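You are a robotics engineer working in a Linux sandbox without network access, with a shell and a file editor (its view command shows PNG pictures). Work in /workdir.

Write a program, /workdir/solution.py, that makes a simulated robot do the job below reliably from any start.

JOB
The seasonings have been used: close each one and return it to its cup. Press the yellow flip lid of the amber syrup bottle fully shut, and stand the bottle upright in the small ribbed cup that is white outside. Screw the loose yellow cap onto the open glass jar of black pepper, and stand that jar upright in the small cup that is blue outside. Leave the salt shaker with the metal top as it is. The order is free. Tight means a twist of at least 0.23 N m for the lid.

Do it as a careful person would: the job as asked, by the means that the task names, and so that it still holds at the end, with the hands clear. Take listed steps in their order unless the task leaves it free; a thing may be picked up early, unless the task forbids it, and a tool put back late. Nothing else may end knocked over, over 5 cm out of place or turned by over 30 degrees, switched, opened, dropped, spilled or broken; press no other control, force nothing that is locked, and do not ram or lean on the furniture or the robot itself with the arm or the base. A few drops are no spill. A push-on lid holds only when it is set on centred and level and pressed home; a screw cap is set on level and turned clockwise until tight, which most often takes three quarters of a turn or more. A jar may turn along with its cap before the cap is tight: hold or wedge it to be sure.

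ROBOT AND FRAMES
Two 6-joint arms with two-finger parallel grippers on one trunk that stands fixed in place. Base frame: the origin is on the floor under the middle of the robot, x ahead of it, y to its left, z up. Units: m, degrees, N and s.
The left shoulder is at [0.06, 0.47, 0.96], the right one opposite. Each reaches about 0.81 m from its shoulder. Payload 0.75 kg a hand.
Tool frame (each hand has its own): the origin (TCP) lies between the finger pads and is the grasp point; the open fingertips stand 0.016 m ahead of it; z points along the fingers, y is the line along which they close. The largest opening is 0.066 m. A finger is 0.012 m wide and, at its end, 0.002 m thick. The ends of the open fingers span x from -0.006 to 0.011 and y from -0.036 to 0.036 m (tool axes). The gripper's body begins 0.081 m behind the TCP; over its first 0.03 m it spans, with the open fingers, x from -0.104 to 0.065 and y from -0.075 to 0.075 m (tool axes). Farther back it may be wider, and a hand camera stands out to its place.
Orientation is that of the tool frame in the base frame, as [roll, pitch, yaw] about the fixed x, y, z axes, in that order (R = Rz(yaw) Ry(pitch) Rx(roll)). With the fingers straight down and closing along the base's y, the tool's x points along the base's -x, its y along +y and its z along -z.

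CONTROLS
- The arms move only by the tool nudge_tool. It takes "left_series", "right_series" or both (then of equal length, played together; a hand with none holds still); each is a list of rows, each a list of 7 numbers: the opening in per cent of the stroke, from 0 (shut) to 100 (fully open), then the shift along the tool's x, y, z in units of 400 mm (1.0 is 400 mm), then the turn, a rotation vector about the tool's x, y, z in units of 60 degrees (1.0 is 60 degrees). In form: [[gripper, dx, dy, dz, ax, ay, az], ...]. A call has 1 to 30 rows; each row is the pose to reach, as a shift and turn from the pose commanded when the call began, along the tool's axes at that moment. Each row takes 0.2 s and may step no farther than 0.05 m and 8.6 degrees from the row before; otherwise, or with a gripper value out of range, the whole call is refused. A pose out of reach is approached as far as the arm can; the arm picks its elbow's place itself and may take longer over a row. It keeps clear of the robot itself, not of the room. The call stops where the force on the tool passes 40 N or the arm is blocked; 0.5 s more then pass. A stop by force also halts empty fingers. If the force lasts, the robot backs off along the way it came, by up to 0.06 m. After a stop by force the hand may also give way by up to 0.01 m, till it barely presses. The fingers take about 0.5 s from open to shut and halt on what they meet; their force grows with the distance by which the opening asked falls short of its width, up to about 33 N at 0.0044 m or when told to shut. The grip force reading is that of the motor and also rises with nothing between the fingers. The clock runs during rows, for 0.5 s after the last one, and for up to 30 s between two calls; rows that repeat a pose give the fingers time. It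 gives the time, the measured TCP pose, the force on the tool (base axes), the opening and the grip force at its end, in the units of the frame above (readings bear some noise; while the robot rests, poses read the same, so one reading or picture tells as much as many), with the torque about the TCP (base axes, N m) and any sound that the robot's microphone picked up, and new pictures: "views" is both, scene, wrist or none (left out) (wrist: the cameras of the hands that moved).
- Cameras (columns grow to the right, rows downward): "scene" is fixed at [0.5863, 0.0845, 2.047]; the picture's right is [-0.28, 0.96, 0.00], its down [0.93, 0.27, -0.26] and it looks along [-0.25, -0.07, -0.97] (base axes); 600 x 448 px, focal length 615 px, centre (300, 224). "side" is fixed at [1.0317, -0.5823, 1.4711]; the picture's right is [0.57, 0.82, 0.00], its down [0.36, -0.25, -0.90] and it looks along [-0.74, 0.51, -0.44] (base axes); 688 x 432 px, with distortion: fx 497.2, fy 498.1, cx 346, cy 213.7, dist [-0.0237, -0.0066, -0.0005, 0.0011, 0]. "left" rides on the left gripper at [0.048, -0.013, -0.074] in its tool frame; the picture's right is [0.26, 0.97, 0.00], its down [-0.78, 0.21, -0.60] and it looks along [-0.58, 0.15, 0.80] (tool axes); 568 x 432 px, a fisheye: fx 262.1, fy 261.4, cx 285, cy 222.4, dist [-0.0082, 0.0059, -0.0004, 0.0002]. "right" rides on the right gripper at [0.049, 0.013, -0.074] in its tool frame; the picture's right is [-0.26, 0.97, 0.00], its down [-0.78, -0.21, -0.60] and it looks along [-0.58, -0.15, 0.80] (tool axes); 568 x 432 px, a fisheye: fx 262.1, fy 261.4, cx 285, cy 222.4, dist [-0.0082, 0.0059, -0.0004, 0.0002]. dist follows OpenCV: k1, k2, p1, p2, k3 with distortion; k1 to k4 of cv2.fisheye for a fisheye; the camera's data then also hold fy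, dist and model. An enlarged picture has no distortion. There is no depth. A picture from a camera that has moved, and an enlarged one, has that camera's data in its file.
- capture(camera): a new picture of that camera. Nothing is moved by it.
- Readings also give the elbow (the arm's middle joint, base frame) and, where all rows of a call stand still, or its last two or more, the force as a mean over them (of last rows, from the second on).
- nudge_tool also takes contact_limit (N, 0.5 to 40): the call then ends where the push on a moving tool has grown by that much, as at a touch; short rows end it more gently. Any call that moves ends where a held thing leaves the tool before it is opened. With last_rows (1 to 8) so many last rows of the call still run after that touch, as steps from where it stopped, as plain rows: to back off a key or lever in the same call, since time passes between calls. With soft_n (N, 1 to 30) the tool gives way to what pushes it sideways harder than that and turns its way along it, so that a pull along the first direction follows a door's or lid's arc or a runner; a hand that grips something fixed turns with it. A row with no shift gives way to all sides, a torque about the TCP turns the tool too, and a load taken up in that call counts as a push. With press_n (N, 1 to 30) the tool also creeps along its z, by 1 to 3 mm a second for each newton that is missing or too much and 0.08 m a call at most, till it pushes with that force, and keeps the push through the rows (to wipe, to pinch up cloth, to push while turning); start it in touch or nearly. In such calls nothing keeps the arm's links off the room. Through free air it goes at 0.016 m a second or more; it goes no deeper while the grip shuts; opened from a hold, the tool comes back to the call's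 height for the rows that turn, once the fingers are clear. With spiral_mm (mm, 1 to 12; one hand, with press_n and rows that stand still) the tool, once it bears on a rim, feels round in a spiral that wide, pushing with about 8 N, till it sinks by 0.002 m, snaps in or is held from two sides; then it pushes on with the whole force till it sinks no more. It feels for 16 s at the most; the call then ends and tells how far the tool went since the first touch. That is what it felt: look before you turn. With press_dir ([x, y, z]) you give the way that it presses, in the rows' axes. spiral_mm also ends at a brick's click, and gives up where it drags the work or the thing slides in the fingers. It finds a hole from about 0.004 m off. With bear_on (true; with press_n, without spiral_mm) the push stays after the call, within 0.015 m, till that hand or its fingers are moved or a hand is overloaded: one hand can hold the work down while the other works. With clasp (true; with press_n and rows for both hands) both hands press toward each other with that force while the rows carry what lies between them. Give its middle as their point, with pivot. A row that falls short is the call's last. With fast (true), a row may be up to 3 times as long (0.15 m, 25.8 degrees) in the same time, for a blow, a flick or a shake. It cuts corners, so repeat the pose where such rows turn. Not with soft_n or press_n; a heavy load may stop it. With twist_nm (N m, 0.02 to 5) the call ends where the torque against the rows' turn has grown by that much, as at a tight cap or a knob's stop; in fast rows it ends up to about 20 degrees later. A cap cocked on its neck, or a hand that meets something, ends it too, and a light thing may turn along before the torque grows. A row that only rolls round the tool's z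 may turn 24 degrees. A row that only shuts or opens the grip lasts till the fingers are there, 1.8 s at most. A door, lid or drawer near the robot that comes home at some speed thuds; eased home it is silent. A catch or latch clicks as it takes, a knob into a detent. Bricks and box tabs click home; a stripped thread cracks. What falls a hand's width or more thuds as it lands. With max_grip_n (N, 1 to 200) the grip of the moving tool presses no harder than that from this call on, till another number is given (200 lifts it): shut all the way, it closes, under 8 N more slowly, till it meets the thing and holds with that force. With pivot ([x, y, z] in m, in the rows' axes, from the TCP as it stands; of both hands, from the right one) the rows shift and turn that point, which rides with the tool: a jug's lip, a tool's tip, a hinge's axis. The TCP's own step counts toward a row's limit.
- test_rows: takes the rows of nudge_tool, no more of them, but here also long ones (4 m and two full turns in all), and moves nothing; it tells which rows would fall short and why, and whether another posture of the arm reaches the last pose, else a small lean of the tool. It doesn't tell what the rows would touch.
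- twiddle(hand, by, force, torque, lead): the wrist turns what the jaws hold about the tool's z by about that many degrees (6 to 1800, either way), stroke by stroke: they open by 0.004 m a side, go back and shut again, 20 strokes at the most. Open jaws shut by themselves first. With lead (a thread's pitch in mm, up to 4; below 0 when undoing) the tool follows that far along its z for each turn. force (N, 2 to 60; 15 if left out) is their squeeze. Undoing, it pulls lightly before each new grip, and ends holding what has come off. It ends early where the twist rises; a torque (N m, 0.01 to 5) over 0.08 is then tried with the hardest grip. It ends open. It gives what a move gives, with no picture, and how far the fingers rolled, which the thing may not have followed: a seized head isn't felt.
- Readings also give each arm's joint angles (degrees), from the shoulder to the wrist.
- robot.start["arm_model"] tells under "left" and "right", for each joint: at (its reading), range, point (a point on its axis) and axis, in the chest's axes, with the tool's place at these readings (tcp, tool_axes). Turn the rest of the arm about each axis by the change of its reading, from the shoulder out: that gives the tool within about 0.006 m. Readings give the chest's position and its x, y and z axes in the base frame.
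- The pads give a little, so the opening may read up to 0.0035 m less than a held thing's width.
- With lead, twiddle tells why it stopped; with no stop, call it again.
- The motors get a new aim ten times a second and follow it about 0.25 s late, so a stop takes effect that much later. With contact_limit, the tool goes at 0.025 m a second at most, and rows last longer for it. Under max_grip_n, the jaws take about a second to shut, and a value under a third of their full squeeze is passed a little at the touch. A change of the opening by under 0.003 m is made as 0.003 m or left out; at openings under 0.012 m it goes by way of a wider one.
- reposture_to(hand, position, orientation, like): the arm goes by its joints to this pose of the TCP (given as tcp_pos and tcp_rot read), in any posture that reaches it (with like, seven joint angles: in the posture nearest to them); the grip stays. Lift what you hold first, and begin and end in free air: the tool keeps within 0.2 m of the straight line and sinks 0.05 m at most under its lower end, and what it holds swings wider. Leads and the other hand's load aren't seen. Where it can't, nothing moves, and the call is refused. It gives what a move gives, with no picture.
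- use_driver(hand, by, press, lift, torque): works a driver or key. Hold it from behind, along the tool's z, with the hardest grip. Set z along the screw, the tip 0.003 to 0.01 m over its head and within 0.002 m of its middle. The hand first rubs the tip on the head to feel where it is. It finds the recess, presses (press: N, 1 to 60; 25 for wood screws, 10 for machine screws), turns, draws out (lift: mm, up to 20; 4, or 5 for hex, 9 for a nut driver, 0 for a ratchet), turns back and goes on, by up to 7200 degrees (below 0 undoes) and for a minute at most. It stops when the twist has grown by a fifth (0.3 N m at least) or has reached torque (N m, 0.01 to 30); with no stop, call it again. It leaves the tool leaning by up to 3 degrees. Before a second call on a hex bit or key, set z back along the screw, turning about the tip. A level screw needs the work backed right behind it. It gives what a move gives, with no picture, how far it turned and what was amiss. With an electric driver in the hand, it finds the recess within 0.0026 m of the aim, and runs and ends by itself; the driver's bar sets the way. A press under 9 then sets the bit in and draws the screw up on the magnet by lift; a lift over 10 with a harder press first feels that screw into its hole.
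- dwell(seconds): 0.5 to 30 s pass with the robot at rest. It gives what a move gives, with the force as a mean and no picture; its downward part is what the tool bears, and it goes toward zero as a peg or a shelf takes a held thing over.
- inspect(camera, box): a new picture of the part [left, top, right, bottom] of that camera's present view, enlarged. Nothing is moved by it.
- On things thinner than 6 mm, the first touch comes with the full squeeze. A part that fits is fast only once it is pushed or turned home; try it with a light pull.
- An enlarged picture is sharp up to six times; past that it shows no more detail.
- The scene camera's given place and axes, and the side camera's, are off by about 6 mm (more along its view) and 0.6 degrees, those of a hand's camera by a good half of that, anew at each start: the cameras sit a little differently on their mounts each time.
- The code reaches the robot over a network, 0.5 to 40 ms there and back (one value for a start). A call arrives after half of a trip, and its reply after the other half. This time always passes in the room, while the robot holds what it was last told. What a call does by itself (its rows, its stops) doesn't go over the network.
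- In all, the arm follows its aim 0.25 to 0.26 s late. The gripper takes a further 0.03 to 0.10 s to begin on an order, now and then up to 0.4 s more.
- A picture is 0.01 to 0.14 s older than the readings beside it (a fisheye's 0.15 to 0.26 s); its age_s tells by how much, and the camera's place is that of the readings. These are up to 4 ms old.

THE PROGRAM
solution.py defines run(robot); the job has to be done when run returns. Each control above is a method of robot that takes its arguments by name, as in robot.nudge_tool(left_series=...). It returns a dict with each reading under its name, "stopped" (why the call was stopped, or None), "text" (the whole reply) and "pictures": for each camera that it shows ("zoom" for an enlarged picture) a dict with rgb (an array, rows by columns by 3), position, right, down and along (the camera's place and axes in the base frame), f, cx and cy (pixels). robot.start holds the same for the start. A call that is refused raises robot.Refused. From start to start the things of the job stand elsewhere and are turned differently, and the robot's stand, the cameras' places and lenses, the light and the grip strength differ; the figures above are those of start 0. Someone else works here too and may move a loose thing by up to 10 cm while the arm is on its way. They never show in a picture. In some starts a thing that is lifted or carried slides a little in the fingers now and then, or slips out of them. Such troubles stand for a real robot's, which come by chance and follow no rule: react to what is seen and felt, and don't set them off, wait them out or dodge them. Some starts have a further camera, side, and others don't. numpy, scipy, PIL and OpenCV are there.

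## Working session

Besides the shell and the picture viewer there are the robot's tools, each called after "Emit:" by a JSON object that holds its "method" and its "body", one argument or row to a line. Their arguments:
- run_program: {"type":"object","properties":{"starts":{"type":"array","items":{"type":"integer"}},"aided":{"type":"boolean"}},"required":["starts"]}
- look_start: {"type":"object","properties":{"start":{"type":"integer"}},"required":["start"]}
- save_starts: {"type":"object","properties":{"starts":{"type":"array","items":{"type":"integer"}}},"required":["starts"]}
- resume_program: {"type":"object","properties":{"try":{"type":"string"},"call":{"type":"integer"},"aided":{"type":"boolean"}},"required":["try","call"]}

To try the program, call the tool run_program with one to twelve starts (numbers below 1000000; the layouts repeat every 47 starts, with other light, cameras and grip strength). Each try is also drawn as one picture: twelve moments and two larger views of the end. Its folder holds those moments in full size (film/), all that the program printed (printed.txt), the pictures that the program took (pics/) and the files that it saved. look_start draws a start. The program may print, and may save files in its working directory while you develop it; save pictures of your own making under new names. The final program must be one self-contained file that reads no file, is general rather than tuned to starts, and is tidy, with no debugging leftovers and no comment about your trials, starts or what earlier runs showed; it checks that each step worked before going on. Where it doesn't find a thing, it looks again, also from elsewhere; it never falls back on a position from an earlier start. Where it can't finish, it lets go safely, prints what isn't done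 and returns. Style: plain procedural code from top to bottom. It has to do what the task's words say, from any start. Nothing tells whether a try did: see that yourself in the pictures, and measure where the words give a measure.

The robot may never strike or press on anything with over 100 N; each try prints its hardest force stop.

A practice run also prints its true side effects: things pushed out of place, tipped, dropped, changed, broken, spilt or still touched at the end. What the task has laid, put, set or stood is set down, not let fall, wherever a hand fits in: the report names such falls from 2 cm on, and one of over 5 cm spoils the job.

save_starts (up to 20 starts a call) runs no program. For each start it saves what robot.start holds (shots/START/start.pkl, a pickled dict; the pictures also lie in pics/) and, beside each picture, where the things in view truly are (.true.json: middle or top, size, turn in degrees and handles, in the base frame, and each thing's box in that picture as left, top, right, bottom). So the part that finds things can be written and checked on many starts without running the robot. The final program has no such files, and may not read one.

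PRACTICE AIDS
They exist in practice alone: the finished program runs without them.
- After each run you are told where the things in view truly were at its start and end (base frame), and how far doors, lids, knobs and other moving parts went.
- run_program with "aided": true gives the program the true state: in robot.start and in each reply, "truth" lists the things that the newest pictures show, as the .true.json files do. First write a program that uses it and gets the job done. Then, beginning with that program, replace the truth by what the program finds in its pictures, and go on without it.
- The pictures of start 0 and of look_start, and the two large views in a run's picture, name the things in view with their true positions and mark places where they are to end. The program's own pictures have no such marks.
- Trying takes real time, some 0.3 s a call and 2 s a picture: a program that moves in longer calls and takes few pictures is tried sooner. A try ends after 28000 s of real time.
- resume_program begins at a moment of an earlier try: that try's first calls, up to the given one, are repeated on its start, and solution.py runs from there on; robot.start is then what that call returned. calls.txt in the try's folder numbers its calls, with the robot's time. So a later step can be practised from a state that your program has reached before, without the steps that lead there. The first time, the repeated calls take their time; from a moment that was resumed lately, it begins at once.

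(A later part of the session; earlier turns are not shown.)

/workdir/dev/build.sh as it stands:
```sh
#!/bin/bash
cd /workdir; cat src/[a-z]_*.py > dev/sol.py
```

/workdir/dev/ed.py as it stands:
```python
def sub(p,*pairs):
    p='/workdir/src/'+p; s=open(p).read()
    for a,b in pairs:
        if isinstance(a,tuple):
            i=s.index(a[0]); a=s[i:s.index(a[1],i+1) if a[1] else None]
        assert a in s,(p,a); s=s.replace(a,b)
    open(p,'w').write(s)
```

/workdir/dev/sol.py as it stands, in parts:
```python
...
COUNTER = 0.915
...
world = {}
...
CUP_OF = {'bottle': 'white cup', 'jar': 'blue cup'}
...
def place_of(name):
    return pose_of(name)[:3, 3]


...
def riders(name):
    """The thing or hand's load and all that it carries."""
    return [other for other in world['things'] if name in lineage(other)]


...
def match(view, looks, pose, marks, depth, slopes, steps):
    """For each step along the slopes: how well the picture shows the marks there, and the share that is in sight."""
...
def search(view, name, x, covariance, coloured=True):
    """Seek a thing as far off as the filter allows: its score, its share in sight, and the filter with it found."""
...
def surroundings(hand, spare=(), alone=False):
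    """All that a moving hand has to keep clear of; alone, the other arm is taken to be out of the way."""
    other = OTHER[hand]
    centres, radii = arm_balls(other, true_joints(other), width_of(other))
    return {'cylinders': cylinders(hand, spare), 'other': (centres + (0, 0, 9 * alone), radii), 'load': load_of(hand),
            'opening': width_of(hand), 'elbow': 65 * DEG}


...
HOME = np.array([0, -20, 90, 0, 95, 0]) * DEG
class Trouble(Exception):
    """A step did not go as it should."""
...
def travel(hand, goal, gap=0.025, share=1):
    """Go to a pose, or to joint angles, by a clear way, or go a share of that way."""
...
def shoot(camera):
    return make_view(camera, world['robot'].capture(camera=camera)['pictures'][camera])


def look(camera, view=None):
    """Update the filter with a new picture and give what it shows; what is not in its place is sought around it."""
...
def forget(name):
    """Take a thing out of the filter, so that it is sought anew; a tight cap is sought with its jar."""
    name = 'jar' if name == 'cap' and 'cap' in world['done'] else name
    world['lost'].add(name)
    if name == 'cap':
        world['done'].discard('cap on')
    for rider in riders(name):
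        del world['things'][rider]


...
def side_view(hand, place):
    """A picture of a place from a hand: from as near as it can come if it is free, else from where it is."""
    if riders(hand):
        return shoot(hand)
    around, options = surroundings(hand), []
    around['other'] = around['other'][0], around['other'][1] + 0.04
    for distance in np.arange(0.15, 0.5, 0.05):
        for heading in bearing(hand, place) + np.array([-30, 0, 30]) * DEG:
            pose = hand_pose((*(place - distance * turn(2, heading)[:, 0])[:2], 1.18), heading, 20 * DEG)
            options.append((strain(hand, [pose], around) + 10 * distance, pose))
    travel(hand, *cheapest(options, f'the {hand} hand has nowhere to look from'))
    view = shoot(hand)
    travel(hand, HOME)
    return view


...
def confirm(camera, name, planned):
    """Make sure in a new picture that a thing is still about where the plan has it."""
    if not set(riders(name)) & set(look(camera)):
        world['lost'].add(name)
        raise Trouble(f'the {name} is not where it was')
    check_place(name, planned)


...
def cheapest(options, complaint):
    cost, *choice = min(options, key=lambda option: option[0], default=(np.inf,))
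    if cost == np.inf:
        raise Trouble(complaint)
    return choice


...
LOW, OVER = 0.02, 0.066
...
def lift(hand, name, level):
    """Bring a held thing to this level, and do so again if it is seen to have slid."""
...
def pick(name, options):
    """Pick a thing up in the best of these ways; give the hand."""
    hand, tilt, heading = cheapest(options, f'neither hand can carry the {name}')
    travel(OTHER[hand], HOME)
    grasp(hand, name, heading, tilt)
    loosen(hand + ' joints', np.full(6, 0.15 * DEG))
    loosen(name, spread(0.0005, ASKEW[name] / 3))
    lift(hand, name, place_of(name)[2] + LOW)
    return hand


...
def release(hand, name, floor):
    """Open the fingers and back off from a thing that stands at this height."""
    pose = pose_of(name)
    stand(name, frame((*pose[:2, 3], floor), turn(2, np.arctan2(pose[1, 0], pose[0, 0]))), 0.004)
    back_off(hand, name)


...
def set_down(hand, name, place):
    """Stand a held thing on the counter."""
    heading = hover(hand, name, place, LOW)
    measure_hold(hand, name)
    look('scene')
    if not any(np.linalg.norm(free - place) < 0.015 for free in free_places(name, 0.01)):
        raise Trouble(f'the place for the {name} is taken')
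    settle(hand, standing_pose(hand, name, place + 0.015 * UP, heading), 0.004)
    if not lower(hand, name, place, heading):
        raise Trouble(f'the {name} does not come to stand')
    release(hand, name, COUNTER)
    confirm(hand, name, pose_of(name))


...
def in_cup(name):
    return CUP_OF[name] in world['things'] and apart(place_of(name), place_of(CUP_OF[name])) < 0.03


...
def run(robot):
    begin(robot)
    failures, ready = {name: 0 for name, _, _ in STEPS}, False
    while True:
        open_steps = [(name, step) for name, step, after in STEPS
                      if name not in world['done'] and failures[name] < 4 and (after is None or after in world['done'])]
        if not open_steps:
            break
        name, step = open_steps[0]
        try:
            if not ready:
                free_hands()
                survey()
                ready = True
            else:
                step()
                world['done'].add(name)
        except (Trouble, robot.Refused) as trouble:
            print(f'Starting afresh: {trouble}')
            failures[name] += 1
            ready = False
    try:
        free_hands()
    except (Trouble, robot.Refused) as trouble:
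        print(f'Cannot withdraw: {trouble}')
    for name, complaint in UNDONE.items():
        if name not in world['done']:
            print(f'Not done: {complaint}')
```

```bash
cd /workdir/dev; cat > /tmp/e.py <<'EOF'
from ed import sub
sub('d_task.py', ('''    around, options = surroundings(hand), []
    around['other']''','''    around, options = surroundings(hand), [(20, HOME)]
    around['other']'''),
('np.arange(0.15, 0.5, 0.05)','np.arange(0.15, 0.8, 0.05)'),
('''    travel(hand, *cheapest(options, f'the {hand} hand has nowhere to look from'))
''','''    for _, goal in sorted(options, key=lambda option: option[0]):
        try:
            travel(hand, goal)
            break
        except Trouble as trouble:
            print(f'Looking from elsewhere: {trouble}')
'''),
('''    if not set(riders(name)) & set(look(camera)):
        world['lost'].add(name)
        raise Trouble(f'the {name} is not where it was')
''','''    if not set(riders(name)) & set(look(camera)):
        world['lost'].add(name)
        raise Trouble(f'the {name} is not where it was')
    world['lost'].discard(name)
'''))
sub('f_carry.py', ('''    """Open the fingers and back off from a thing that stands at this height."""
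''','''    """Open the fingers and back off from a thing that stands at this height; it counts as lost until it is seen there."""
    world['lost'].add(name)
'''),
('''        world['lost'].add(name)
        release(hand, name, COUNTER)
        raise Trouble(f'the {name} needs''','''        release(hand, name, COUNTER)
        raise Trouble(f'the {name} needs'''),
('''    lift(hand, name, place_of(name)[2] + LOW)
    return hand''','''    lift(hand, name, place_of(name)[2] + LOW)
    look('scene')
    return hand'''))
sub('h_run.py', ('''        world['lost'].add(name)
        release(hand, name, COUNTER)''','''        release(hand, name, COUNTER)'''),
('''                world['done'].add(name)
''','''                world['done'].add(name)
                world['done'] -= {thing for thing in world['done'] & set(CUP_OF) if not in_cup(thing)}
'''))
EOF
PYTHONPATH=. python /tmp/e.py; bash build.sh; sed -n '/^def side_view/,/^def counter_edge/p' sol.py
```

```text
def side_view(hand, place):
    """A picture of a place from a hand: from as near as it can come if it is free, else from where it is."""
    if riders(hand):
        return shoot(hand)
    around, options = surroundings(hand), [(20, HOME)]
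    around['other'] = around['other'][0], around['other'][1] + 0.04
    for distance in np.arange(0.15, 0.8, 0.05):
        for heading in bearing(hand, place) + np.array([-30, 0, 30]) * DEG:
            pose = hand_pose((*(place - distance * turn(2, heading)[:, 0])[:2], 1.18), heading, 20 * DEG)
            options.append((strain(hand, [pose], around) + 10 * distance, pose))
    for _, goal in sorted(options, key=lambda option: option[0]):
        try:
            travel(hand, goal)
            break
        except Trouble as trouble:
            print(f'Looking from elsewhere: {trouble}')
    view = shoot(hand)
    travel(hand, HOME)
    return view


def counter_edge(views):
```

```bash
cd /workdir/dev; cat > /tmp/e.py <<'EOF'
from ed import sub
sub('d_task.py', (('''    for _, goal in sorted(options''','''    view = shoot(hand)
    travel(hand, HOME)'''),'''    travel(hand, min(options, key=lambda option: option[0])[1])
'''))
EOF
PYTHONPATH=. python /tmp/e.py; bash build.sh; cd ..; for s in 206 207; do awk '/FAKE carry bottle/{p=1} p' runs/050_start$s/log.txt | grep -v "^ " | grep -v nudge | sed -e 's/| err.*//' | head -24 | cut -c1-150; done
```

```text
[74] PRINT FAKE carry bottle [-14. -21.] late
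[74] >> hover right bottle 1
[77] >> hover right bottle 4
[79] LOOK 79 right right .87/.4 bottle .88/.6 lid .69/.6 cap .95/.5 shaker .63/1.0 
[79] >> hover right bottle 4
[81] LOOK 81 right right .88/.4 bottle .88/.6 lid .70/.7 blue .67/.3 cap .95/.5 shaker .58/1.0 
[82] LOOK 82 scene blue .88/1.0 cap .94/1.0 jar .32/1.0 white .11/.4 
[82] >> side_view left
[87] LOOK 85 left left .91/1.0 jar .59/1.0 white .20/.8 bottle .94/.7 cap .98/1.0 
[87] DETECT white cup False  0.1s 
[87] PRINT Starting afresh: the white cup is not where it was
[87] >> free_hands
[88] >> park right bottle
[88] >> study_hold right bottle
[88] >> side_view left
[94] LOOK 91 left left .91/1.0 bottle .96/.7 cap .98/1.0 jar .63/1.0 white .23/.8 
[94] LOOK 91 left left .92/1.0 cap .98/1.0 jar .62/1.0 white .29/.8 bottle .95/.7 
[94] DETECT white cup False  0.1s 
[94] LOOK 94 right right .87/.4 bottle .88/.6 lid .70/.6 blue .67/.3 cap .93/.5 shaker .60/1.0 
[94] >> set_down right bottle
[94] >> hover right bottle 1
[97] LOOK 97 right right .96/.4 bottle .87/.6 lid .74/.6 white .09/.7 
[97] DETECT white cup True  0.3s 
[98] LOOK 98 scene blue .88/1.0 cap .94/1.0 jar .32/1.0 white .68/.7 
[81] PRINT FAKE carry bottle [-68.  12.] early
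[81] >> hover right bottle 1
[83] LOOK 83 right right .79/.6 bottle .72/.5 lid .42/.4 
[84] LOOK 84 scene bottle .68/.3 lid .86/.7 blue .89/1.0 cap .95/1.0 jar .53/1.0 white .04/.5 shaker .34/.8 
[88] LOOK 88 right right .80/.6 bottle .65/.5 lid .41/.5 
[88] >> hover right bottle 4
[90] LOOK 90 right right .73/.6 bottle .66/.5 lid .40/.5 
[90] >> hover right bottle 4
[92] LOOK 92 right right .80/.6 bottle .64/.5 lid .41/.4 
[93] LOOK 93 scene bottle .71/.4 lid .79/.6 blue .89/1.0 cap .95/1.0 jar .53/1.0 white .08/.6 shaker .30/.8 
[93] >> side_view left
[98] LOOK 96 left left .88/1.0 bottle .88/.7 lid .85/.5 cap .97/.6 jar .57/1.0 white .07/.7 shaker .52/.5 
[98] DETECT white cup False  0.1s 
[98] PRINT Starting afresh: the white cup is not where it was
[98] >> free_hands
[99] >> park right bottle
[99] >> study_hold right bottle
[99] >> side_view left
[105] LOOK 102 left left .87/1.0 lid .77/.6 cap .98/.6 jar .57/1.0 white .06/.7 shaker .50/.4 bottle .88/.7 
[105] LOOK 102 left left .87/1.0 bottle .88/.7 lid .78/.6 cap .95/.6 jar .60/1.0 white .05/.7 shaker .48/.5 
[105] DETECT white cup False  0.1s 
[105] LOOK 105 right right .80/.6 bottle .63/.5 lid .40/.5 
[105] >> set_down right bottle
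[105] >> hover right bottle 1
```

Emit:
{"method": "run_program", "body": {
  "starts": [208,210,211,212,213,214]
}}

```text
start 208: the program ran to its end; ended at 700 s after 380 calls; force stops 0; side effects: none; picture: runs/051_start208/film.png
truly, at the start (base frame, m): cane syrup bottle flip lid middle [0.563, -0.211, 1.102], turned to 80.0 degrees (shut 0.0, open 150.0); cane syrup bottle middle [0.565, -0.23, 0.998], turned 7.0 degrees; fat dish top [0.518, -0.354, 0.923], turned -67.0 degrees; spice jar middle [0.322, 0.032, 0.965], turned -53.0 degrees; ramekin top [0.519, 0.308, 0.923], turned 162.0 degrees; salt shaker middle [0.45, -0.48, 0.959], turned -90.0 degrees; drippings dish middle [0.518, -0.354, 0.938], turned -67.0 degrees; ramekin middle [0.519, 0.308, 0.938], turned 162.0 degrees
truly, at the end (base frame, m): cane syrup bottle flip lid middle [0.519, -0.355, 1.094], turned to -0.0 degrees (shut 0.0, open 150.0); cane syrup bottle middle [0.519, -0.354, 1.006], turned -10.0 degrees; fat dish top [0.519, -0.354, 0.923], turned -68.0 degrees; spice jar middle [0.521, 0.307, 0.973], turned -13.0 degrees; ramekin top [0.519, 0.308, 0.923], turned 162.0 degrees; salt shaker middle [0.45, -0.48, 0.959], turned -90.0 degrees; lid middle [0.521, 0.307, 1.018], turned 51.0 degrees; drippings dish middle [0.519, -0.354, 0.938], turned -68.0 degrees; ramekin middle [0.519, 0.308, 0.938], turned 162.0 degrees
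truly, parts that move: cane syrup bottle flip lid turns from 0 (shut) to 150 (open) degrees: 80 at the start, -0 to 80 on the way, -0 at the end
FAKE need bottle white cup [-36.  33.] late
Starting afresh: the bottle has moved
FAKE carry bottle [ 10. -25.] early
FAKE need jar cap [  3. -77.] early
FAKE carry cap [-4. 32.] early
FAKE need jar blue cup [26.  5.] late
Starting afresh: the jar has moved
FAKE carry jar [ 58. -39.] early

start 210: the program ran to its end; ended at 602 s after 329 calls; force stops 0; side effects: none; picture: runs/051_start210/film.png
truly, at the start (base frame, m): cane syrup bottle flip lid middle [0.5, 0.024, 1.102], turned to 80.0 degrees (shut 0.0, open 150.0); cane syrup bottle middle [0.506, 0.006, 0.998], turned 19.0 degrees; fat dish top [0.576, -0.256, 0.923], turned -72.0 degrees; spice jar middle [0.407, -0.037, 0.965], turned -22.0 degrees; ramekin top [0.462, 0.385, 0.923], turned -136.0 degrees; ramekin middle [0.462, 0.385, 0.938], turned -136.0 degrees; salt shaker middle [0.5, -0.405, 0.959], turned -90.0 degrees; drippings dish middle [0.576, -0.256, 0.938], turned -72.0 degrees; lid middle [0.5, 0.185, 0.924], turned -90.0 degrees
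truly, at the end (base frame, m): cane syrup bottle flip lid middle [0.577, -0.256, 1.094], turned to -0.0 degrees (shut 0.0, open 150.0); cane syrup bottle middle [0.577, -0.255, 1.006], turned -21.0 degrees; fat dish top [0.576, -0.256, 0.923], turned -72.0 degrees; spice jar middle [0.461, 0.384, 0.973], turned 26.0 degrees; ramekin top [0.462, 0.385, 0.923], turned -136.0 degrees; lid middle [0.461, 0.384, 1.018], turned 30.0 degrees; salt shaker middle [0.5, -0.405, 0.959], turned -90.0 degrees; ramekin middle [0.462, 0.385, 0.938], turned -136.0 degrees; drippings dish middle [0.576, -0.256, 0.938], turned -72.0 degrees
truly, parts that move: cane syrup bottle flip lid turns from 0 (shut) to 150 (open) degrees: 80 at the start, -0 to 80 on the way, -0 at the end
FAKE need bottle [ 58. -17.] early
Starting afresh: the bottle has moved
FAKE need bottle white cup [-22.  75.] late
Starting afresh: the bottle has moved
FAKE need jar cap [-7. 32.] late
FAKE need jar blue cup [53. -5.] early
Starting afresh: the jar is not where it was

start 211: the program ran to its end; ended at 748 s after 420 calls; force stops 0; side effects: none; picture: runs/051_start211/film.png
truly, at the start (base frame, m): cane syrup bottle flip lid middle [0.534, -0.064, 1.102], turned to 80.0 degrees (shut 0.0, open 150.0); cane syrup bottle middle [0.551, -0.073, 0.998], turned 63.0 degrees; fat dish top [0.437, -0.287, 0.923], turned -40.0 degrees; spice jar middle [0.379, 0.13, 0.965], turned -35.0 degrees; ramekin top [0.553, 0.247, 0.923], turned 41.0 degrees; salt shaker middle [0.45, -0.436, 0.959], turned -90.0 degrees; drippings dish middle [0.437, -0.287, 0.938], turned -40.0 degrees; ramekin middle [0.553, 0.247, 0.938], turned 41.0 degrees; lid middle [0.45, 0.154, 0.924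], turned -90.0 degrees
truly, at the end (base frame, m): cane syrup bottle flip lid middle [0.413, -0.33, 1.094], turned to -0.0 degrees (shut 0.0, open 150.0); cane syrup bottle middle [0.413, -0.329, 1.006], turned 44.0 degrees; fat dish top [0.411, -0.33, 0.923], turned -41.0 degrees; spice jar middle [0.555, 0.246, 0.973], turned -17.0 degrees; ramekin top [0.553, 0.247, 0.923], turned 41.0 degrees; salt shaker middle [0.45, -0.436, 0.959], turned -90.0 degrees; drippings dish middle [0.411, -0.33, 0.938], turned -41.0 degrees; lid middle [0.555, 0.246, 1.018], turned 122.0 degrees; ramekin middle [0.553, 0.247, 0.938], turned 41.0 degrees
truly, parts that move: cane syrup bottle flip lid turns from 0 (shut) to 150 (open) degrees: 80 at the start, -0 to 80 on the way, -0 at the end
FAKE need bottle [55. 24.] early
Starting afresh: the bottle has moved
FAKE carry bottle [-42. -64.] late
Starting afresh: the white cup is not where it was
FAKE need jar cap [ 31. -11.] late
Starting afresh: the cap has moved
FAKE carry cap [-5. 35.] late
Starting afresh: the jar has moved
FAKE need jar blue cup [95. 29.] early
Starting afresh: the jar has moved

start 212: the program ran to its end; ended at 581 s after 310 calls; force stops 0; side effects: none; picture: runs/051_start212/film.png
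truly, at the start (base frame, m): cane syrup bottle flip lid middle [0.479, -0.022, 1.102], turned to 80.0 degrees (shut 0.0, open 150.0); cane syrup bottle middle [0.483, -0.041, 0.998], turned 12.0 degrees; fat dish top [0.609, -0.157, 0.923], turned -105.0 degrees; spice jar middle [0.494, 0.033, 0.965], turned 137.0 degrees; ramekin top [0.435, 0.381, 0.923], turned 140.0 degrees; ramekin middle [0.435, 0.381, 0.938], turned 140.0 degrees; salt shaker middle [0.611, -0.35, 0.959], turned -90.0 degrees
truly, at the end (base frame, m): cane syrup bottle flip lid middle [0.609, -0.154, 1.094], turned to -0.0 degrees (shut 0.0, open 150.0); cane syrup bottle middle [0.609, -0.154, 1.006], turned -3.0 degrees; fat dish top [0.609, -0.157, 0.923], turned -105.0 degrees; spice jar middle [0.433, 0.426, 0.973], turned 178.0 degrees; ramekin top [0.435, 0.411, 0.923], turned 145.0 degrees; lid middle [0.433, 0.426, 1.018], turned 15.0 degrees; ramekin middle [0.435, 0.411, 0.938], turned 145.0 degrees; salt shaker middle [0.611, -0.35, 0.959], turned -90.0 degrees
truly, parts that move: cane syrup bottle flip lid turns from 0 (shut) to 150 (open) degrees: 80 at the start, -0 to 80 on the way, -0 at the end
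FAKE need bottle [42. -6.] late
Starting afresh: the bottle is not where it was
FAKE need bottle white cup [98. -3.] early
Starting afresh: the bottle is not where it was
FAKE need jar cap [16. 22.] late
FAKE carry cap [ 24. -11.] early
FAKE carry jar [ 1. 43.] late

start 213: the program ran to its end; ended at 539 s after 313 calls; force stops 0; side effects: none; picture: runs/051_start213/film.png
truly, at the start (base frame, m): cane syrup bottle flip lid middle [0.553, -0.246, 1.102], turned to 80.0 degrees (shut 0.0, open 150.0); cane syrup bottle middle [0.542, -0.231, 0.998], turned -144.0 degrees; fat dish top [0.42, -0.396, 0.923], turned 178.0 degrees; spice jar middle [0.422, -0.04, 0.965], turned 30.0 degrees; ramekin top [0.528, 0.219, 0.923], turned -35.0 degrees; drippings dish middle [0.42, -0.396, 0.938], turned 178.0 degrees; salt shaker middle [0.5, -0.575, 0.959], turned -90.0 degrees; ramekin middle [0.528, 0.219, 0.938], turned -35.0 degrees
truly, at the end (base frame, m): cane syrup bottle flip lid middle [0.421, -0.394, 1.094], turned to -0.0 degrees (shut 0.0, open 150.0); cane syrup bottle middle [0.421, -0.395, 1.006], turned -158.0 degrees; fat dish top [0.42, -0.396, 0.923], turned 178.0 degrees; spice jar middle [0.53, 0.218, 0.973], turned 56.0 degrees; ramekin top [0.528, 0.219, 0.923], turned -35.0 degrees; drippings dish middle [0.42, -0.396, 0.938], turned 178.0 degrees; salt shaker middle [0.5, -0.575, 0.959], turned -90.0 degrees; lid middle [0.53, 0.218, 1.018], turned 22.0 degrees; ramekin middle [0.528, 0.219, 0.938], turned -35.0 degrees
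truly, parts that move: cane syrup bottle flip lid turns from 0 (shut) to 150 (open) degrees: 80 at the start, -0 to 80 on the way, -0 at the end
FAKE need bottle [ 75. -17.] late
Starting afresh: the bottle is not where it was
FAKE need bottle white cup [-29. -37.] late
Starting afresh: the bottle has moved
FAKE carry bottle [ 2. 55.] late
FAKE need jar cap [78. -5.] early
FAKE carry cap [ 18. -28.] early
FAKE need jar blue cup [32. 25.] early
Starting afresh: the jar has moved
FAKE carry jar [-6. 67.] early

start 214: the program ran to its end; ended at 859 s after 401 calls; force stops 0; side effects: spice tipped; spice was dropped, not set down; picture: runs/051_start214/film.png
truly, at the start (base frame, m): cane syrup bottle flip lid middle [0.53, -0.056, 1.102], turned to 80.0 degrees (shut 0.0, open 150.0); cane syrup bottle middle [0.523, -0.039, 0.998], turned -157.0 degrees; fat dish top [0.376, -0.175, 0.923], turned -102.0 degrees; spice jar middle [0.397, 0.108, 0.965], turned -121.0 degrees; ramekin top [0.47, 0.29, 0.923], turned -158.0 degrees; salt shaker middle [0.407, -0.4, 0.959], turned -90.0 degrees; ramekin middle [0.47, 0.29, 0.938], turned -158.0 degrees; lid middle [0.407, 0.19, 0.924], turned -90.0 degrees; drippings dish middle [0.376, -0.175, 0.938], turned -102.0 degrees
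truly, at the end (base frame, m): cane syrup bottle flip lid middle [0.375, -0.174, 1.094], turned to -0.0 degrees (shut 0.0, open 150.0); cane syrup bottle middle [0.375, -0.174, 1.006], turned -160.0 degrees; fat dish top [0.376, -0.175, 0.923], turned -102.0 degrees; spice jar middle [0.322, -0.476, 0.936], turned 92.0 degrees; ramekin top [0.47, 0.29, 0.923], turned -158.0 degrees; salt shaker middle [0.407, -0.4, 0.959], turned -90.0 degrees; ramekin middle [0.47, 0.29, 0.938], turned -158.0 degrees; lid middle [0.413, 0.2, 0.924], turned -87.0 degrees; drippings dish middle [0.376, -0.175, 0.938], turned -102.0 degrees
truly, parts that move: cane syrup bottle flip lid turns from 0 (shut) to 150 (open) degrees: 80 at the start, -0 to 80 on the way, -0 at the end
FAKE need bottle [-17. -29.] early
Starting afresh: the bottle has moved
FAKE need bottle white cup [ 7. 62.] early
Starting afresh: the bottle has moved
FAKE carry bottle [-10.  44.] late
Starting afresh: the white cup is not where it was
Putting down: the place for the bottle is taken
FAKE need jar cap [40.  7.] late
FAKE carry cap [23. 18.] late
Starting afresh: the fingers did not get the jar
Putting down: the right arm was stopped: stopped in row 11 (right hand): the arm was blocked; the commanded pose is now the measured one
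Starting afresh: the jar cannot be found
Starting afresh: the jar cannot be found
Starting afresh: the jar cannot be found
Not done: the jar's cap is not tight
Not done: the jar is not in the blue cup
```

```bash
cd /workdir; awk '/FAKE need jar cap/{p=1} p' runs/051_start214/log.txt | grep -v "^ " | sed -e 's/| err.*//' | head -100 | cut -c1-150
```

```text
[203] PRINT FAKE need jar cap [40.  7.] late
[203] >> move_to jar
[203] >> grasp left jar -47 30
[203] >> reach_round left jar -47 30
[204] nudge l 22  (414.5 231.9 1090.8) F (-1 2 4) Mz -0.02 j6 0 w65.9 
[205] nudge l 12  (375.5 129.6 1022.9) F (1 -0 7) Mz -0.02 j6 0 w65.9 
[206] LOOK 206 left left .94/1.0 blue .71/.3 cap .00/1.0 jar .64/1.0 
[206] DETECT cap True  0.2s 
[207] nudge l 6  (385.7 118.6 996.1) F (-9 8 -1) Mz 0.01 j6 0 w65.9 
[208] nudge l 3  (387.4 119.6 1002.9) F (-10 10 -5) Mz 0.0 j6 0 w65.9 
[209] LOOK 209 left left .95/1.0 cap .98/1.0 jar .58/1.0 
[210] nudge l 5  (396.4 109.9 976.7) F (1 -3 7) Mz -0.03 j6 0 w65.9 
[211] nudge l 3  (394.6 109.8 974.5) F (10 -12 2) Mz -0.02 j6 0 w65.9 
[212] nudge l 3  (395.8 110.9 978.6) F (8 -8 -2) Mz 0.01 j6 0 w65.9 
[213] LOOK 213 left left .97/1.0 cap .98/.6 jar .58/1.0 
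[214] nudge l 7  (396.6 111.3 978.5) F (4 -7 3) Mz 0.01 j6 0 w41.3 
[215] nudge l 5  (396.0 113.2 995.7) F (-1 0 -11) Mz -0.01 j6 0 w41.3 
[216] LOOK 216 left left .87/.5 cap .98/.6 jar .56/.8 
[217] LOOK 217 scene bottle .78/.3 lid .73/.7 blue .89/1.0 white .84/.5 shaker .48/1.0 
[217] >> set_down left jar
[217] >> hover left jar 1
[218] nudge l 6  (332.9 120.2 1000.2) F (13 -14 0) Mz 0.03 j6 0 w41.3 
[219] LOOK 219 left left .88/.5 cap .98/1.0 jar .56/.8 
[220] LOOK 220 scene bottle .78/.3 lid .79/.8 blue .90/1.0 cap .85/.4 white .84/.5 shaker .46/1.0 
[220] >> lower left jar -52
[221] nudge l 6  (331.0 119.6 987.1) F (-0 -1 5) Mz -0.01 j6 0 w41.3 
[222] nudge l 6 press_n=3 (332.2 117.7 978.8) F (1 -2 12) Mz -0.07 j6 0 w41.3 
[223] nudge l 6 press_n=3 (332.3 117.6 978.7) F (1 -4 13) Mz -0.01 j6 0 w41.3 
[223] >> release left jar 52
[224] nudge l 3  (331.4 118.8 976.2) F (0 -1 1) Mz -0.04 j6 0 w65.9 
[225] nudge l 9  (313.2 144.3 1017.6) F (1 -2 -10) Mz -0.02 j6 0 w65.9 
[226] LOOK 226 left left .95/1.0 blue .78/.4 cap .99/1.0 jar .60/1.0 
[227] nudge l 24  (377.2 432.3 1164.6) F (2 -1 -8) Mz -0.05 j6 -3 w65.9 
[228] nudge l 5  (344.5 472.4 1180.2) F (13 -2 11) Mz -0.07 j6 0 w65.9 
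[228] >> move_to cap
[228] >> grasp left cap -84 0
[228] >> reach_round left cap -84 0
[229] nudge l 15  (424.0 276.0 1042.5) F (-13 8 -7) Mz 0.03 j6 -33 w65.9 
[230] LOOK 230 scene bottle .78/.3 lid .77/.7 cap .97/1.0 jar .48/1.0 white .84/.5 shaker .47/1.0 
[231] LOOK 231 left left .93/1.0 blue .91/.9 cap .94/.5 
[232] nudge l 7  (408.1 191.6 974.7) F (-10 9 -0) Mz 0.06 j6 -45 w65.9 
[233] LOOK 233 left left .96/1.0 bottle .29/.3 blue .78/.4 cap .97/1.0 white .64/.7 
[234] nudge l 5  (407.2 190.8 962.1) F (2 -2 7) Mz 0.0 j6 -45 w65.9 
[235] LOOK 235 left left .96/1.0 cap .99/1.0 white .65/.6 
[236] nudge l 6  (402.9 192.1 931.7) F (3 -2 9) Mz 0.01 j6 -45 w65.9 
[237] nudge l 3  (403.1 192.1 931.7) F (4 -5 9) Mz -0.11 j6 -45 w65.9 
[238] LOOK 238 left left .93/1.0 cap .98/1.0 white .63/.5 
[239] nudge l 7  (402.8 191.5 931.5) F (-1 0 7) Mz 0.06 j6 -45 w37.8 
[240] nudge l 5  (404.3 193.9 944.1) F (-0 -1 -8) Mz -0.03 j6 -45 w37.8 
[241] nudge l 3  (404.4 192.9 952.1) F (-6 4 -8) Mz 0.01 j6 -45 w37.8 
[242] LOOK 242 left left .93/.6 cap .98/.7 white .40/.3 
[243] LOOK 243 scene bottle .74/.3 lid .78/.7 blue .87/.6 jar .48/1.0 white .85/.5 shaker .45/1.0 
[243] PRINT FAKE carry cap [23. 18.] late
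[243] >> hover left cap 1
[244] nudge l 2  (411.1 198.9 952.6) F (17 -14 1) Mz 0.02 j6 -45 w37.8 
[245] nudge l 16  (411.1 198.6 1068.1) F (-16 13 -11) Mz 0.01 j6 -45 w37.8 
[245] >> hover left cap 3 jar
[246] nudge l 9  (358.1 133.3 1065.6) F (-12 14 -9) Mz -0.02 j6 0 w37.8 
[247] LOOK 247 left left .88/.6 blue .87/1.0 cap .99/.7 jar .03/.6 
[247] >> grasp right jar 64 80
[247] >> reach_round right jar 64 80
[248] nudge r 24  (433.9 -118.1 1172.9) F (-10 -12 -8) Mz -0.01 j6 20 w65.6 
[249] nudge r 6  (423.7 -26.6 1114.6) F (2 2 8) Mz -0.07 j6 14 w65.6 
[250] LOOK 250 scene blue .89/1.0 shaker .43/1.0 
[251] LOOK 251 right right .83/1.0 blue .81/1.0 cap .95/.5 jar .03/.4 
[252] nudge r 13  (331.3 82.9 982.9) F (2 2 6) Mz 0.01 j6 0 w65.6 
[253] LOOK 253 right right .93/1.0 cap .68/.7 jar .36/1.0 
[254] nudge r 6  (341.5 107.8 973.2) F (-6 -16 1) Mz 0.03 j6 0 w65.6 
[255] nudge r 3  (341.8 109.5 980.8) F (-2 -4 4) Mz -0.07 j6 0 w65.6 
[256] LOOK 256 right right .84/1.0 cap .54/.8 jar .39/1.0 
[257] nudge r 5  (352.8 130.7 970.3) F (-9 -16 1) Mz -0.03 j6 0 w65.6 
[258] nudge r 3  (354.4 130.5 969.9) F (-3 -6 -6) Mz 0.03 j6 -1 w65.6 
[259] nudge r 4  (352.7 130.5 970.6) F (9 17 -7) Mz 0.03 j6 0 w65.6 
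[260] nudge r 3  (352.2 130.6 976.2) F (4 6 -7) Mz 0.0 j6 0 w65.6 
[261] LOOK 261 right right .58/1.0 cap .24/.8 jar .33/1.0 
[262] nudge r 7  (350.9 131.4 977.5) F (2 7 0) Mz -0.02 j6 0 w34.9 
[262] PRINT Starting afresh: the fingers did not get the jar
[262] >> free_hands
[262] >> park left cap
[262] >> study_hold left cap
[262] >> side_view right
[263] nudge r 25  (352.9 83.2 985.3) F (5 7 3) Mz 0.0 j6 -2 w34.9 stops so far: 1 | stopped in row 11 (right hand): the arm was blocked; 
[263] PRINT Putting down: the right arm was stopped: stopped in row 11 (right hand): the arm was blocked; the commanded pose is now the measured one
[263] >> park left cap
[264] nudge l 8  (367.7 142.0 1110.0) F (-16 16 -15) Mz 0.01 j6 -1 w37.8 stops so far: 1
[264] >> study_hold left cap
[264] >> side_view right
[265] nudge r 17  (256.5 -82.6 1182.8) F (1 -0 -10) Mz 0.07 j6 -1 w34.9 stops so far: 1
[267] nudge r 24  (359.6 -405.6 1183.2) F (12 3 9) Mz 0.06 j6 -1 w34.9 stops so far: 1
[268] nudge r 7  (334.8 -476.7 1175.4) F (12 2 7) Mz -0.08 j6 -1 w34.9 stops so far: 1
[269] LOOK 266 right right .19/1.0 lid .63/.8 blue .33/.9 cap .43/.3 jar .15/.7 white .22/.6 bottle .77/.5 
[269] LOOK 266 right right .20/1.0 lid .62/.8 blue .34/.9 cap .42/.3 jar .14/.7 white .23/.6 bottle .77/.5 
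[269] DETECT blue cup False  0.1s 
[269] DETECT jar False  0.2s 
[269] LOOK 269 left left .96/.6 cap .99/.7 jar .00/.9 blue .87/1.0 
[269] DETECT jar False  0.2s 
[269] >> set_down left cap
[269] >> hover left cap 1
[270] nudge l 16  (412.4 198.2 948.6) F (4 -4 6) Mz -0.03 j6 -46 w37.8 stops so far: 1
[271] LOOK 271 left left .94/.6 cap .98/.7 
```

```bash
cd /workdir; awk '/FAKE carry bottle/{p=1} p' runs/051_start211/log.txt | grep -v "^ " | sed -e 's/| err.*//' | head -48 | cut -c1-130;  awk '/FAKE carry jar/{p=1} p' runs/051_start212/log.txt | grep -v "^ " | sed -e 's/| err.*//' | head -40 | cut -c1-130
```

```text
[77] PRINT FAKE carry bottle [-42. -64.] late
[77] >> hover right bottle 1
[78] nudge r 18  (446.4 -264.6 1102.1) F (14 9 -4) Mz -0.06 j6 0 w36.7 
[79] nudge r 8  (442.3 -267.2 1149.6) F (1 2 -16) Mz -0.07 j6 -1 w36.7 
[80] nudge r 3  (444.2 -266.3 1154.1) F (-10 -5 -8) Mz -0.02 j6 0 w36.7 
[81] nudge r 3  (445.6 -263.7 1148.9) F (-2 -2 3) Mz 0.03 j6 0 w36.7 
[81] >> hover right bottle 4
[82] nudge r 6  (418.0 -307.8 1149.9) F (15 6 -3) Mz 0.04 j6 -2 w36.7 
[83] LOOK 83 right right .85/.6 bottle .81/.5 lid .61/.5 
[83] >> hover right bottle 4
[84] nudge r 6  (391.5 -350.3 1147.5) F (15 6 -2) Mz -0.01 j6 0 w36.7 
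[85] LOOK 85 right right .87/.6 bottle .81/.5 lid .70/.5 
[86] LOOK 86 scene bottle .57/.3 lid .87/.6 blue .84/1.0 cap .94/1.0 jar .50/1.0 shaker .23/.5 
[86] >> side_view left
[87] nudge l 24  (319.3 175.2 1183.3) F (-10 13 -15) Mz -0.03 j6 -1 w66.1 
[88] nudge l 10  (228.0 67.5 1175.6) F (-6 16 -14) Mz -0.07 j6 -1 w66.1 
[90] nudge l 24  (369.3 373.1 1180.7) F (12 -4 12) Mz 0.02 j6 0 w66.1 
[91] nudge l 9  (342.2 471.4 1176.3) F (11 -2 12) Mz 0.0 j6 0 w66.1 
[91] LOOK 89 left left .93/1.0 bottle .94/.6 lid .86/.4 blue .81/.7 cap .98/.4 jar .57/1.0 white .18/.7 
[91] DETECT white cup False  0.2s 
[91] PRINT Starting afresh: the white cup is not where it was
[91] >> free_hands
[92] nudge l 3  (341.7 471.2 1175.4) F (8 1 10) Mz -0.06 j6 0 w66.1 
[92] >> park right bottle
[92] >> study_hold right bottle
[92] >> side_view left
[93] nudge l 24  (318.5 172.6 1180.8) F (-9 12 -13) Mz 0.05 j6 0 w66.1 
[94] nudge l 10  (228.5 63.1 1181.5) F (-1 5 -2) Mz -0.02 j6 -1 w66.1 
[96] nudge l 24  (369.8 364.2 1183.9) F (13 -5 10) Mz 0.06 j6 0 w66.1 
[97] nudge l 10  (342.2 470.5 1176.2) F (12 -1 10) Mz 0.02 j6 0 w66.1 
[98] LOOK 95 left left .93/1.0 jar .55/1.0 white .18/.8 bottle .93/.6 lid .89/.4 blue .81/.7 cap .98/.4 
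[98] LOOK 95 left left .93/1.0 lid .92/.4 blue .80/.7 cap .96/.5 jar .54/1.0 white .17/.7 bottle .92/.6 
[98] DETECT white cup False  0.1s 
[98] LOOK 98 right right .87/.5 bottle .73/.5 lid .95/.5 
[98] >> set_down right bottle
[98] >> hover right bottle 1
[99] nudge r 24  (324.7 -239.7 1117.2) F (7 14 -4) Mz -0.31 j6 -38 w36.7 
[100] nudge r 10  (332.6 -243.0 1091.0) F (-3 1 7) Mz -0.11 j6 -1 w36.7 
[101] LOOK 101 right right .82/.6 bottle .83/.5 lid .72/.5 blue .72/.7 jar .39/.4 
[102] LOOK 102 scene blue .84/1.0 cap .94/1.0 jar .50/1.0 white .12/.8 shaker .33/1.0 lid .79/.7 
[102] DETECT white cup True  0.2s 
[102] >> lower right bottle 40
[103] nudge r 4  (333.5 -243.4 1076.3) F (-1 1 7) Mz -0.09 j6 0 w36.7 
[104] nudge r 6 press_n=3 (333.4 -243.6 1074.7) F (-2 -1 8) Mz 0.0 j6 0 w36.7 
[105] nudge r 6 press_n=3 (333.4 -243.8 1074.7) F (-4 -2 4) Mz -0.04 j6 1 w36.7 
[105] >> release right bottle 52
[106] nudge r 3  (333.2 -244.2 1074.5) F (9 4 -0) Mz 0.0 j6 0 w65.8 
[107] nudge r 9  (289.0 -279.7 1080.0) F (12 11 -2) Mz 0.01 j6 1 w65.8 
[280] PRINT FAKE carry jar [ 1. 43.] late
[280] >> hover left jar 1
[281] nudge l 18  (441.3 337.4 1002.8) F (-6 -1 -3) Mz 0.17 j6 -49 w42.3 
[282] nudge l 9  (441.9 338.1 1049.2) F (0 -1 -11) Mz 0.16 j6 -45 w42.3 
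[282] >> hover left jar 4
[283] nudge l 6  (439.5 389.6 1052.2) F (14 -1 3) Mz -0.1 j6 -21 w42.3 
[284] LOOK 284 left left .92/.5 blue .13/.5 cap .94/.8 jar .57/.5 
[284] >> hover left jar 4
[285] nudge l 6  (438.6 426.7 1052.6) F (13 -1 4) Mz -0.04 j6 2 w42.3 
[286] LOOK 286 left left .94/.5 blue .12/.5 cap .94/.8 jar .62/.5 
[287] LOOK 287 scene bottle .60/.3 lid .57/.6 blue .08/.3 white .73/.4 shaker .46/1.0 
[287] >> side_view right
[288] nudge r 24  (315.0 -180.5 1189.1) F (-7 -10 -13) Mz 0.08 j6 1 w66.0 
[289] nudge r 10  (225.7 -78.5 1179.8) F (-3 -14 -12) Mz 0.03 j6 0 w66.0 
[291] nudge r 24  (370.5 -367.3 1182.7) F (11 5 9) Mz -0.03 j6 0 w66.0 
[292] nudge r 10  (350.2 -472.5 1176.7) F (10 0 10) Mz -0.04 j6 0 w66.0 
[292] LOOK 290 right right .91/1.0 bottle .76/.6 lid .46/.3 blue .70/.9 jar .63/.4 white .51/.7 
[293] nudge l 4  (438.2 428.6 1037.1) F (1 -1 6) Mz -0.01 j6 2 w42.3 
[294] LOOK 294 left left .94/.5 blue .15/.7 cap .93/.9 jar .58/.5 
[294] DETECT blue cup False  0.1s 
[295] LOOK 295 scene bottle .58/.3 lid .57/.6 blue .06/.3 white .71/.5 shaker .51/1.0 
[295] >> side_view right
[296] nudge r 24  (315.2 -180.7 1184.0) F (-7 -10 -12) Mz 0.04 j6 1 w66.0 
[297] nudge r 10  (226.0 -77.0 1179.3) F (-4 -11 -6) Mz -0.12 j6 1 w66.0 
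[299] nudge r 24  (373.1 -366.4 1182.5) F (11 4 9) Mz -0.04 j6 1 w66.0 
[300] nudge r 10  (351.6 -473.3 1175.4) F (11 1 8) Mz 0.0 j6 0 w66.0 
[300] LOOK 298 right right .91/1.0 bottle .73/.6 blue .77/.8 jar .31/.3 white .53/.7 
[300] >> lower left jar -6
[301] nudge l 12  (439.5 427.3 995.6) F (1 -2 6) Mz -0.06 j6 1 w42.2 
[302] nudge l 6 press_n=3 (439.3 427.1 986.3) F (1 1 6) Mz -0.01 j6 1 w42.2 
[303] nudge l 6 press_n=3 (440.6 426.8 985.7) F (0 -1 5) Mz -0.08 j6 1 w42.2 
[303] >> release left jar 53
[304] nudge l 3  (440.1 426.1 985.5) F (6 1 2) Mz 0.04 j6 1 w66.0 
[305] nudge l 9  (409.6 429.3 1033.3) F (2 -0 -9) Mz 0.08 j6 1 w66.0 
[306] LOOK 306 left left .95/1.0 blue .49/.8 cap .96/1.0 jar .42/.3 
[307] nudge l 13  (342.4 468.2 1180.0) F (1 -1 -8) Mz 0.1 j6 1 w66.0 
[308] LOOK 308 scene lid .60/.6 blue .38/.8 cap .78/1.0 white .71/.4 shaker .52/1.0 bottle .62/.3 
[308] DETECT blue cup False  0.1s 
[308] >> free_hands
[309] nudge l 3  (343.0 467.6 1180.0) F (3 1 -0) Mz -0.05 j6 1 w66.0 
```

```bash
cd /workdir/dev; cat > t28.py <<'EOF'
import glob,re,collections,numpy as np
D=collections.defaultdict(list)
runs=[d for p in ('036','037','038','039','040') for d in sorted(glob.glob(f'/workdir/runs/{p}_*'))]
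print(len(runs))
for d in runs:
    on=False; step=''
    for l in open(d+'/log.txt'):
        if 'STEP' in l: on=True; step=l.split('STEP')[1].strip()
        if '>> survey' in l: on=False
        m=re.match(r'\[(\d+)\] LOOK \d+ (\w+) (.*?)\|',l)
        if m and on:
            for n,s,h in re.findall(r'(\w+) ([\d.]+)/([\d.]+)',m[3]):
                if n not in('left','right'): D[n,'scene' if m[2]=='scene' else 'hand'].append((float(s),float(h),d[-12:],m[1],step))
for k in sorted(D):
    a=np.array([r[:2] for r in D[k]]); o='%-16s'%' '.join(k)
    for lo,hi in ((0.25,0.35),(0.35,0.45),(0.45,0.65),(0.65,0.85),(0.85,1.1)):
        s=a[(a[:,1]>lo)&(a[:,1]<=hi),0]
        o+=' | %4d <.1:%3d <.2:%3d p2 %.2f'%(len(s),(s<.1).sum(),(s<.2).sum(),np.percentile(s,2)) if len(s) else ' | -'
    print(o)
for k in (('jar','hand'),('white','hand'),('white','scene'),('blue','hand'),('blue','scene')):
    print(k,[r for r in D[k] if r[0]<0.15 and r[1]>0.35][:14])
print([r for r in D['jar','hand'] if r[0]<0.45 and r[1]>0.85][:40])
EOF
python t28.py
```

```text
30
blue hand        |   97 <.1:  0 <.2:  0 p2 0.43 |   82 <.1:  0 <.2:  0 p2 0.54 |  178 <.1:  0 <.2:  0 p2 0.55 |  143 <.1:  0 <.2:  0 p2 0.67 |  253 <.1:  0 <.2:  9 p2 0.16
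blue scene       |   10 <.1:  0 <.2:  0 p2 0.31 |    6 <.1:  0 <.2:  0 p2 0.75 |   30 <.1:  0 <.2:  0 p2 0.73 |   28 <.1:  0 <.2:  0 p2 0.79 |  272 <.1:  1 <.2:  1 p2 0.81
bottle hand      |   45 <.1:  4 <.2:  6 p2 0.05 |   82 <.1:  0 <.2:  0 p2 0.41 |  365 <.1:  0 <.2:  0 p2 0.33 |   84 <.1:  0 <.2:  1 p2 0.32 | -
bottle scene     |   86 <.1:  0 <.2:  0 p2 0.47 |   87 <.1:  0 <.2:  1 p2 0.31 |   39 <.1:  1 <.2:  1 p2 0.18 |   26 <.1:  0 <.2:  0 p2 0.78 |   16 <.1:  0 <.2:  0 p2 0.76
cap hand         |   16 <.1:  1 <.2:  1 p2 0.22 |   67 <.1:  0 <.2:  0 p2 0.34 |  125 <.1:  3 <.2:  9 p2 0.10 |  465 <.1: 12 <.2: 23 p2 0.01 |  537 <.1:  1 <.2:  1 p2 0.81
cap scene        |   11 <.1:  0 <.2:  0 p2 0.67 |    3 <.1:  0 <.2:  0 p2 0.76 |    6 <.1:  0 <.2:  0 p2 0.72 |    5 <.1:  0 <.2:  0 p2 0.88 |  273 <.1:  1 <.2:  1 p2 0.87
jar hand         |  116 <.1:  0 <.2:  7 p2 0.16 |   79 <.1:  0 <.2:  1 p2 0.22 |  273 <.1:  0 <.2:  0 p2 0.40 |  198 <.1:  0 <.2:  0 p2 0.34 |  363 <.1:  0 <.2:  5 p2 0.29
jar scene        |   34 <.1:  0 <.2:  9 p2 0.13 |    9 <.1:  0 <.2:  0 p2 0.25 |    4 <.1:  0 <.2:  0 p2 0.54 |   11 <.1:  1 <.2:  1 p2 0.07 |  228 <.1:  5 <.2:  5 p2 0.16
lid hand         |   14 <.1:  5 <.2:  7 p2 0.00 |   59 <.1: 14 <.2: 15 p2 0.02 |  160 <.1:  5 <.2:  7 p2 0.05 |   99 <.1:  2 <.2:  2 p2 0.51 |  163 <.1:  2 <.2:  3 p2 0.21
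lid scene        |    8 <.1:  0 <.2:  0 p2 0.48 |   10 <.1:  0 <.2:  0 p2 0.57 |   75 <.1:  0 <.2:  0 p2 0.57 |  193 <.1:  0 <.2:  0 p2 0.50 |   31 <.1:  0 <.2:  0 p2 0.42
shaker hand      |    4 <.1:  1 <.2:  4 p2 0.08 |    8 <.1:  1 <.2:  2 p2 0.03 |   19 <.1:  0 <.2:  0 p2 0.25 |   10 <.1:  0 <.2:  0 p2 0.29 |   36 <.1:  0 <.2:  2 p2 0.14
shaker scene     |    1 <.1:  0 <.2:  0 p2 0.24 |   30 <.1:  0 <.2: 13 p2 0.16 |   22 <.1:  0 <.2:  1 p2 0.22 |    5 <.1:  1 <.2:  2 p2 0.06 |  216 <.1: 18 <.2: 19 p2 0.04
white hand       |   38 <.1:  0 <.2:  0 p2 0.25 |   41 <.1:  0 <.2:  0 p2 0.40 |   46 <.1:  0 <.2:  0 p2 0.44 |   20 <.1:  0 <.2:  0 p2 0.52 |    6 <.1:  0 <.2:  0 p2 0.62
white scene      |   16 <.1:  0 <.2:  0 p2 0.51 |   23 <.1:  0 <.2:  0 p2 0.63 |  138 <.1:  0 <.2:  0 p2 0.63 |   93 <.1:  0 <.2:  0 p2 0.65 |   77 <.1:  0 <.2:  0 p2 0.57
('jar', 'hand') [(0.1, 1.0, '036_start130', '589', 'cap on'), (0.1, 0.4, '036_start139', '178', 'cap on'), (0.13, 1.0, '036_start140', '160', 'cap on')]
('white', 'hand') []
('white', 'scene') []
('blue', 'hand') [(0.13, 1.0, '036_start130', '340', 'cap on'), (0.14, 1.0, '036_start130', '421', 'cap on'), (0.13, 1.0, '036_start130', '584', 'cap on'), (0.14, 1.0, '036_start130', '589', 'cap on')]
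('blue', 'scene') [(0.03, 1.0, '036_start111', '185', 'cap on')]
[(0.31, 1.0, '036_start130', '94', 'lid'), (0.33, 1.0, '036_start130', '94', 'lid'), (0.34, 1.0, '036_start130', '97', 'lid'), (0.29, 0.9, '036_start130', '103', 'lid'), (0.29, 1.0, '036_start130', '103', 'lid'), (0.32, 1.0, '036_start130', '335', 'cap on'), (0.31, 1.0, '036_start130', '340', 'cap on'), (0.16, 1.0, '036_start130', '343', 'cap on'), (0.31, 1.0, '036_start130', '416', 'cap on'), (0.31, 1.0, '036_start130', '421', 'cap on'), (0.16, 1.0, '036_start130', '424', 'cap on'), (0.33, 1.0, '036_start130', '497', 'cap on'), (0.3, 1.0, '036_start130', '499', 'cap on'), (0.19, 0.9, '036_start130', '505', 'cap on'), (0.31, 1.0, '036_start130', '584', 'cap on'), (0.1, 1.0, '036_start130', '589', 'cap on'), (0.42, 1.0, '036_start136', '127', 'cap on'), (0.21, 1.0, '036_start136', '192', 'cap on'), (0.44, 1.0, '036_start137', '148', 'cap on'), (0.13, 1.0, '036_start140', '160', 'cap on'), (0.38, 1.0, '040_start180', '127', 'cap on'), (0.42, 0.9, '040_start187', '157', 'cap')]
```

```bash
cd /workdir/dev; cat > t29.py <<'EOF'
import glob,re,collections,numpy as np
runs=[d for p in ('036','037','038','039','040','042','050','051') for d in sorted(glob.glob(f'/workdir/runs/{p}_*'))]
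R=[];Q=[]
for d in runs:
    hand=None; rel=None
    for l in open(d+'/log.txt'):
        m=re.search(r'>> reach_round (\w+) jar (\S+) (\S+)',l)
        if m: hand=m[1]; tilt=m[3]; k=0
        elif '>> release' in l and 'jar' in l: rel=l.split()[3]
        elif '>>' in l or 'PRINT S' in l or re.search(r'nudge .* w[0-4]\d\.',l): hand=None
        m=re.match(r'\[(\d+)\] LOOK \d+ (\w+) (.*?)\|',l)
        if m and m[2] in(hand,rel):
            S={n:(float(s),float(h)) for n,s,h in re.findall(r'(\w+) ([\d.]+)/([\d.]+)',m[3])}
            if m[2]==hand:
                k+=1
                if k>1: R.append((*S.get('jar',(0,0)),S.get('cap'),tilt,k,d[-12:],m[1]))
            else: Q.append((*S.get('jar',(0,0)),S.get('cap'),d[-12:],m[1])); rel=None
R.sort(key=lambda r:r[0]); Q.sort(key=lambda r:r[0]); print(len(R),len(Q))
for r in [r for r in R if r[1]>0][:24]: print(r)
print()
for r in [r for r in Q if r[1]>0.6][:8]: print(r)
EOF
python t29.py
```

```text
250 100
(0.0, 0.6, (0.0, 1.0), '30', 2, '042_start203', '336')
(0.0, 0.7, (0.02, 1.0), '30', 2, '050_start209', '260')
(0.0, 0.6, (0.0, 1.0), '30', 2, '051_start210', '270')
(0.0, 0.7, (0.0, 1.0), '30', 2, '051_start213', '250')
(0.01, 0.7, (0.0, 1.0), '30', 2, '042_start203', '310')
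(0.03, 0.7, (0.0, 0.9), '30', 2, '042_start203', '284')
(0.08, 0.7, (0.0, 0.7), '30', 2, '042_start204', '323')
(0.1, 1.0, (0.0, 0.8), '80', 2, '036_start130', '589')
(0.15, 0.7, (0.0, 0.8), '30', 2, '042_start204', '349')
(0.16, 1.0, (0.0, 0.7), '80', 3, '036_start130', '343')
(0.16, 1.0, (0.0, 0.9), '80', 3, '036_start130', '424')
(0.19, 0.9, (0.0, 0.8), '80', 3, '036_start130', '505')
(0.21, 0.7, (0.0, 0.8), '30', 2, '042_start204', '297')
(0.3, 1.0, (0.0, 0.8), '80', 2, '036_start130', '499')
(0.31, 1.0, (0.0, 0.7), '80', 2, '036_start130', '340')
(0.31, 1.0, (0.0, 0.8), '80', 2, '036_start130', '421')
(0.33, 1.0, (0.24, 0.8), '80', 4, '051_start214', '261')
(0.36, 1.0, (0.68, 0.7), '80', 2, '051_start214', '253')
(0.38, 1.0, (0.54, 0.8), '80', 3, '040_start180', '127')
(0.39, 1.0, (0.54, 0.8), '80', 3, '051_start214', '256')
(0.42, 1.0, (0.11, 0.8), '80', 3, '036_start136', '127')
(0.44, 1.0, (0.23, 0.8), '80', 3, '036_start137', '148')
(0.47, 1.0, (0.57, 0.8), '80', 3, '037_start137', '303')
(0.48, 1.0, (0.14, 0.8), '80', 2, '036_start136', '122')

(0.42, 0.9, (0.69, 0.8), '040_start187', '157')
(0.5, 0.9, (0.68, 0.8), '042_start204', '243')
(0.52, 0.8, (0.84, 0.7), '050_start206', '281')
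(0.54, 1.0, (0.98, 1.0), '040_start183', '100')
(0.54, 0.8, (0.76, 0.7), '040_start184', '190')
(0.56, 0.8, (0.79, 0.7), '037_start130', '174')
(0.56, 0.9, (0.78, 0.7), '040_start185', '180')
(0.56, 0.8, (0.82, 0.7), '051_start208', '302')
```

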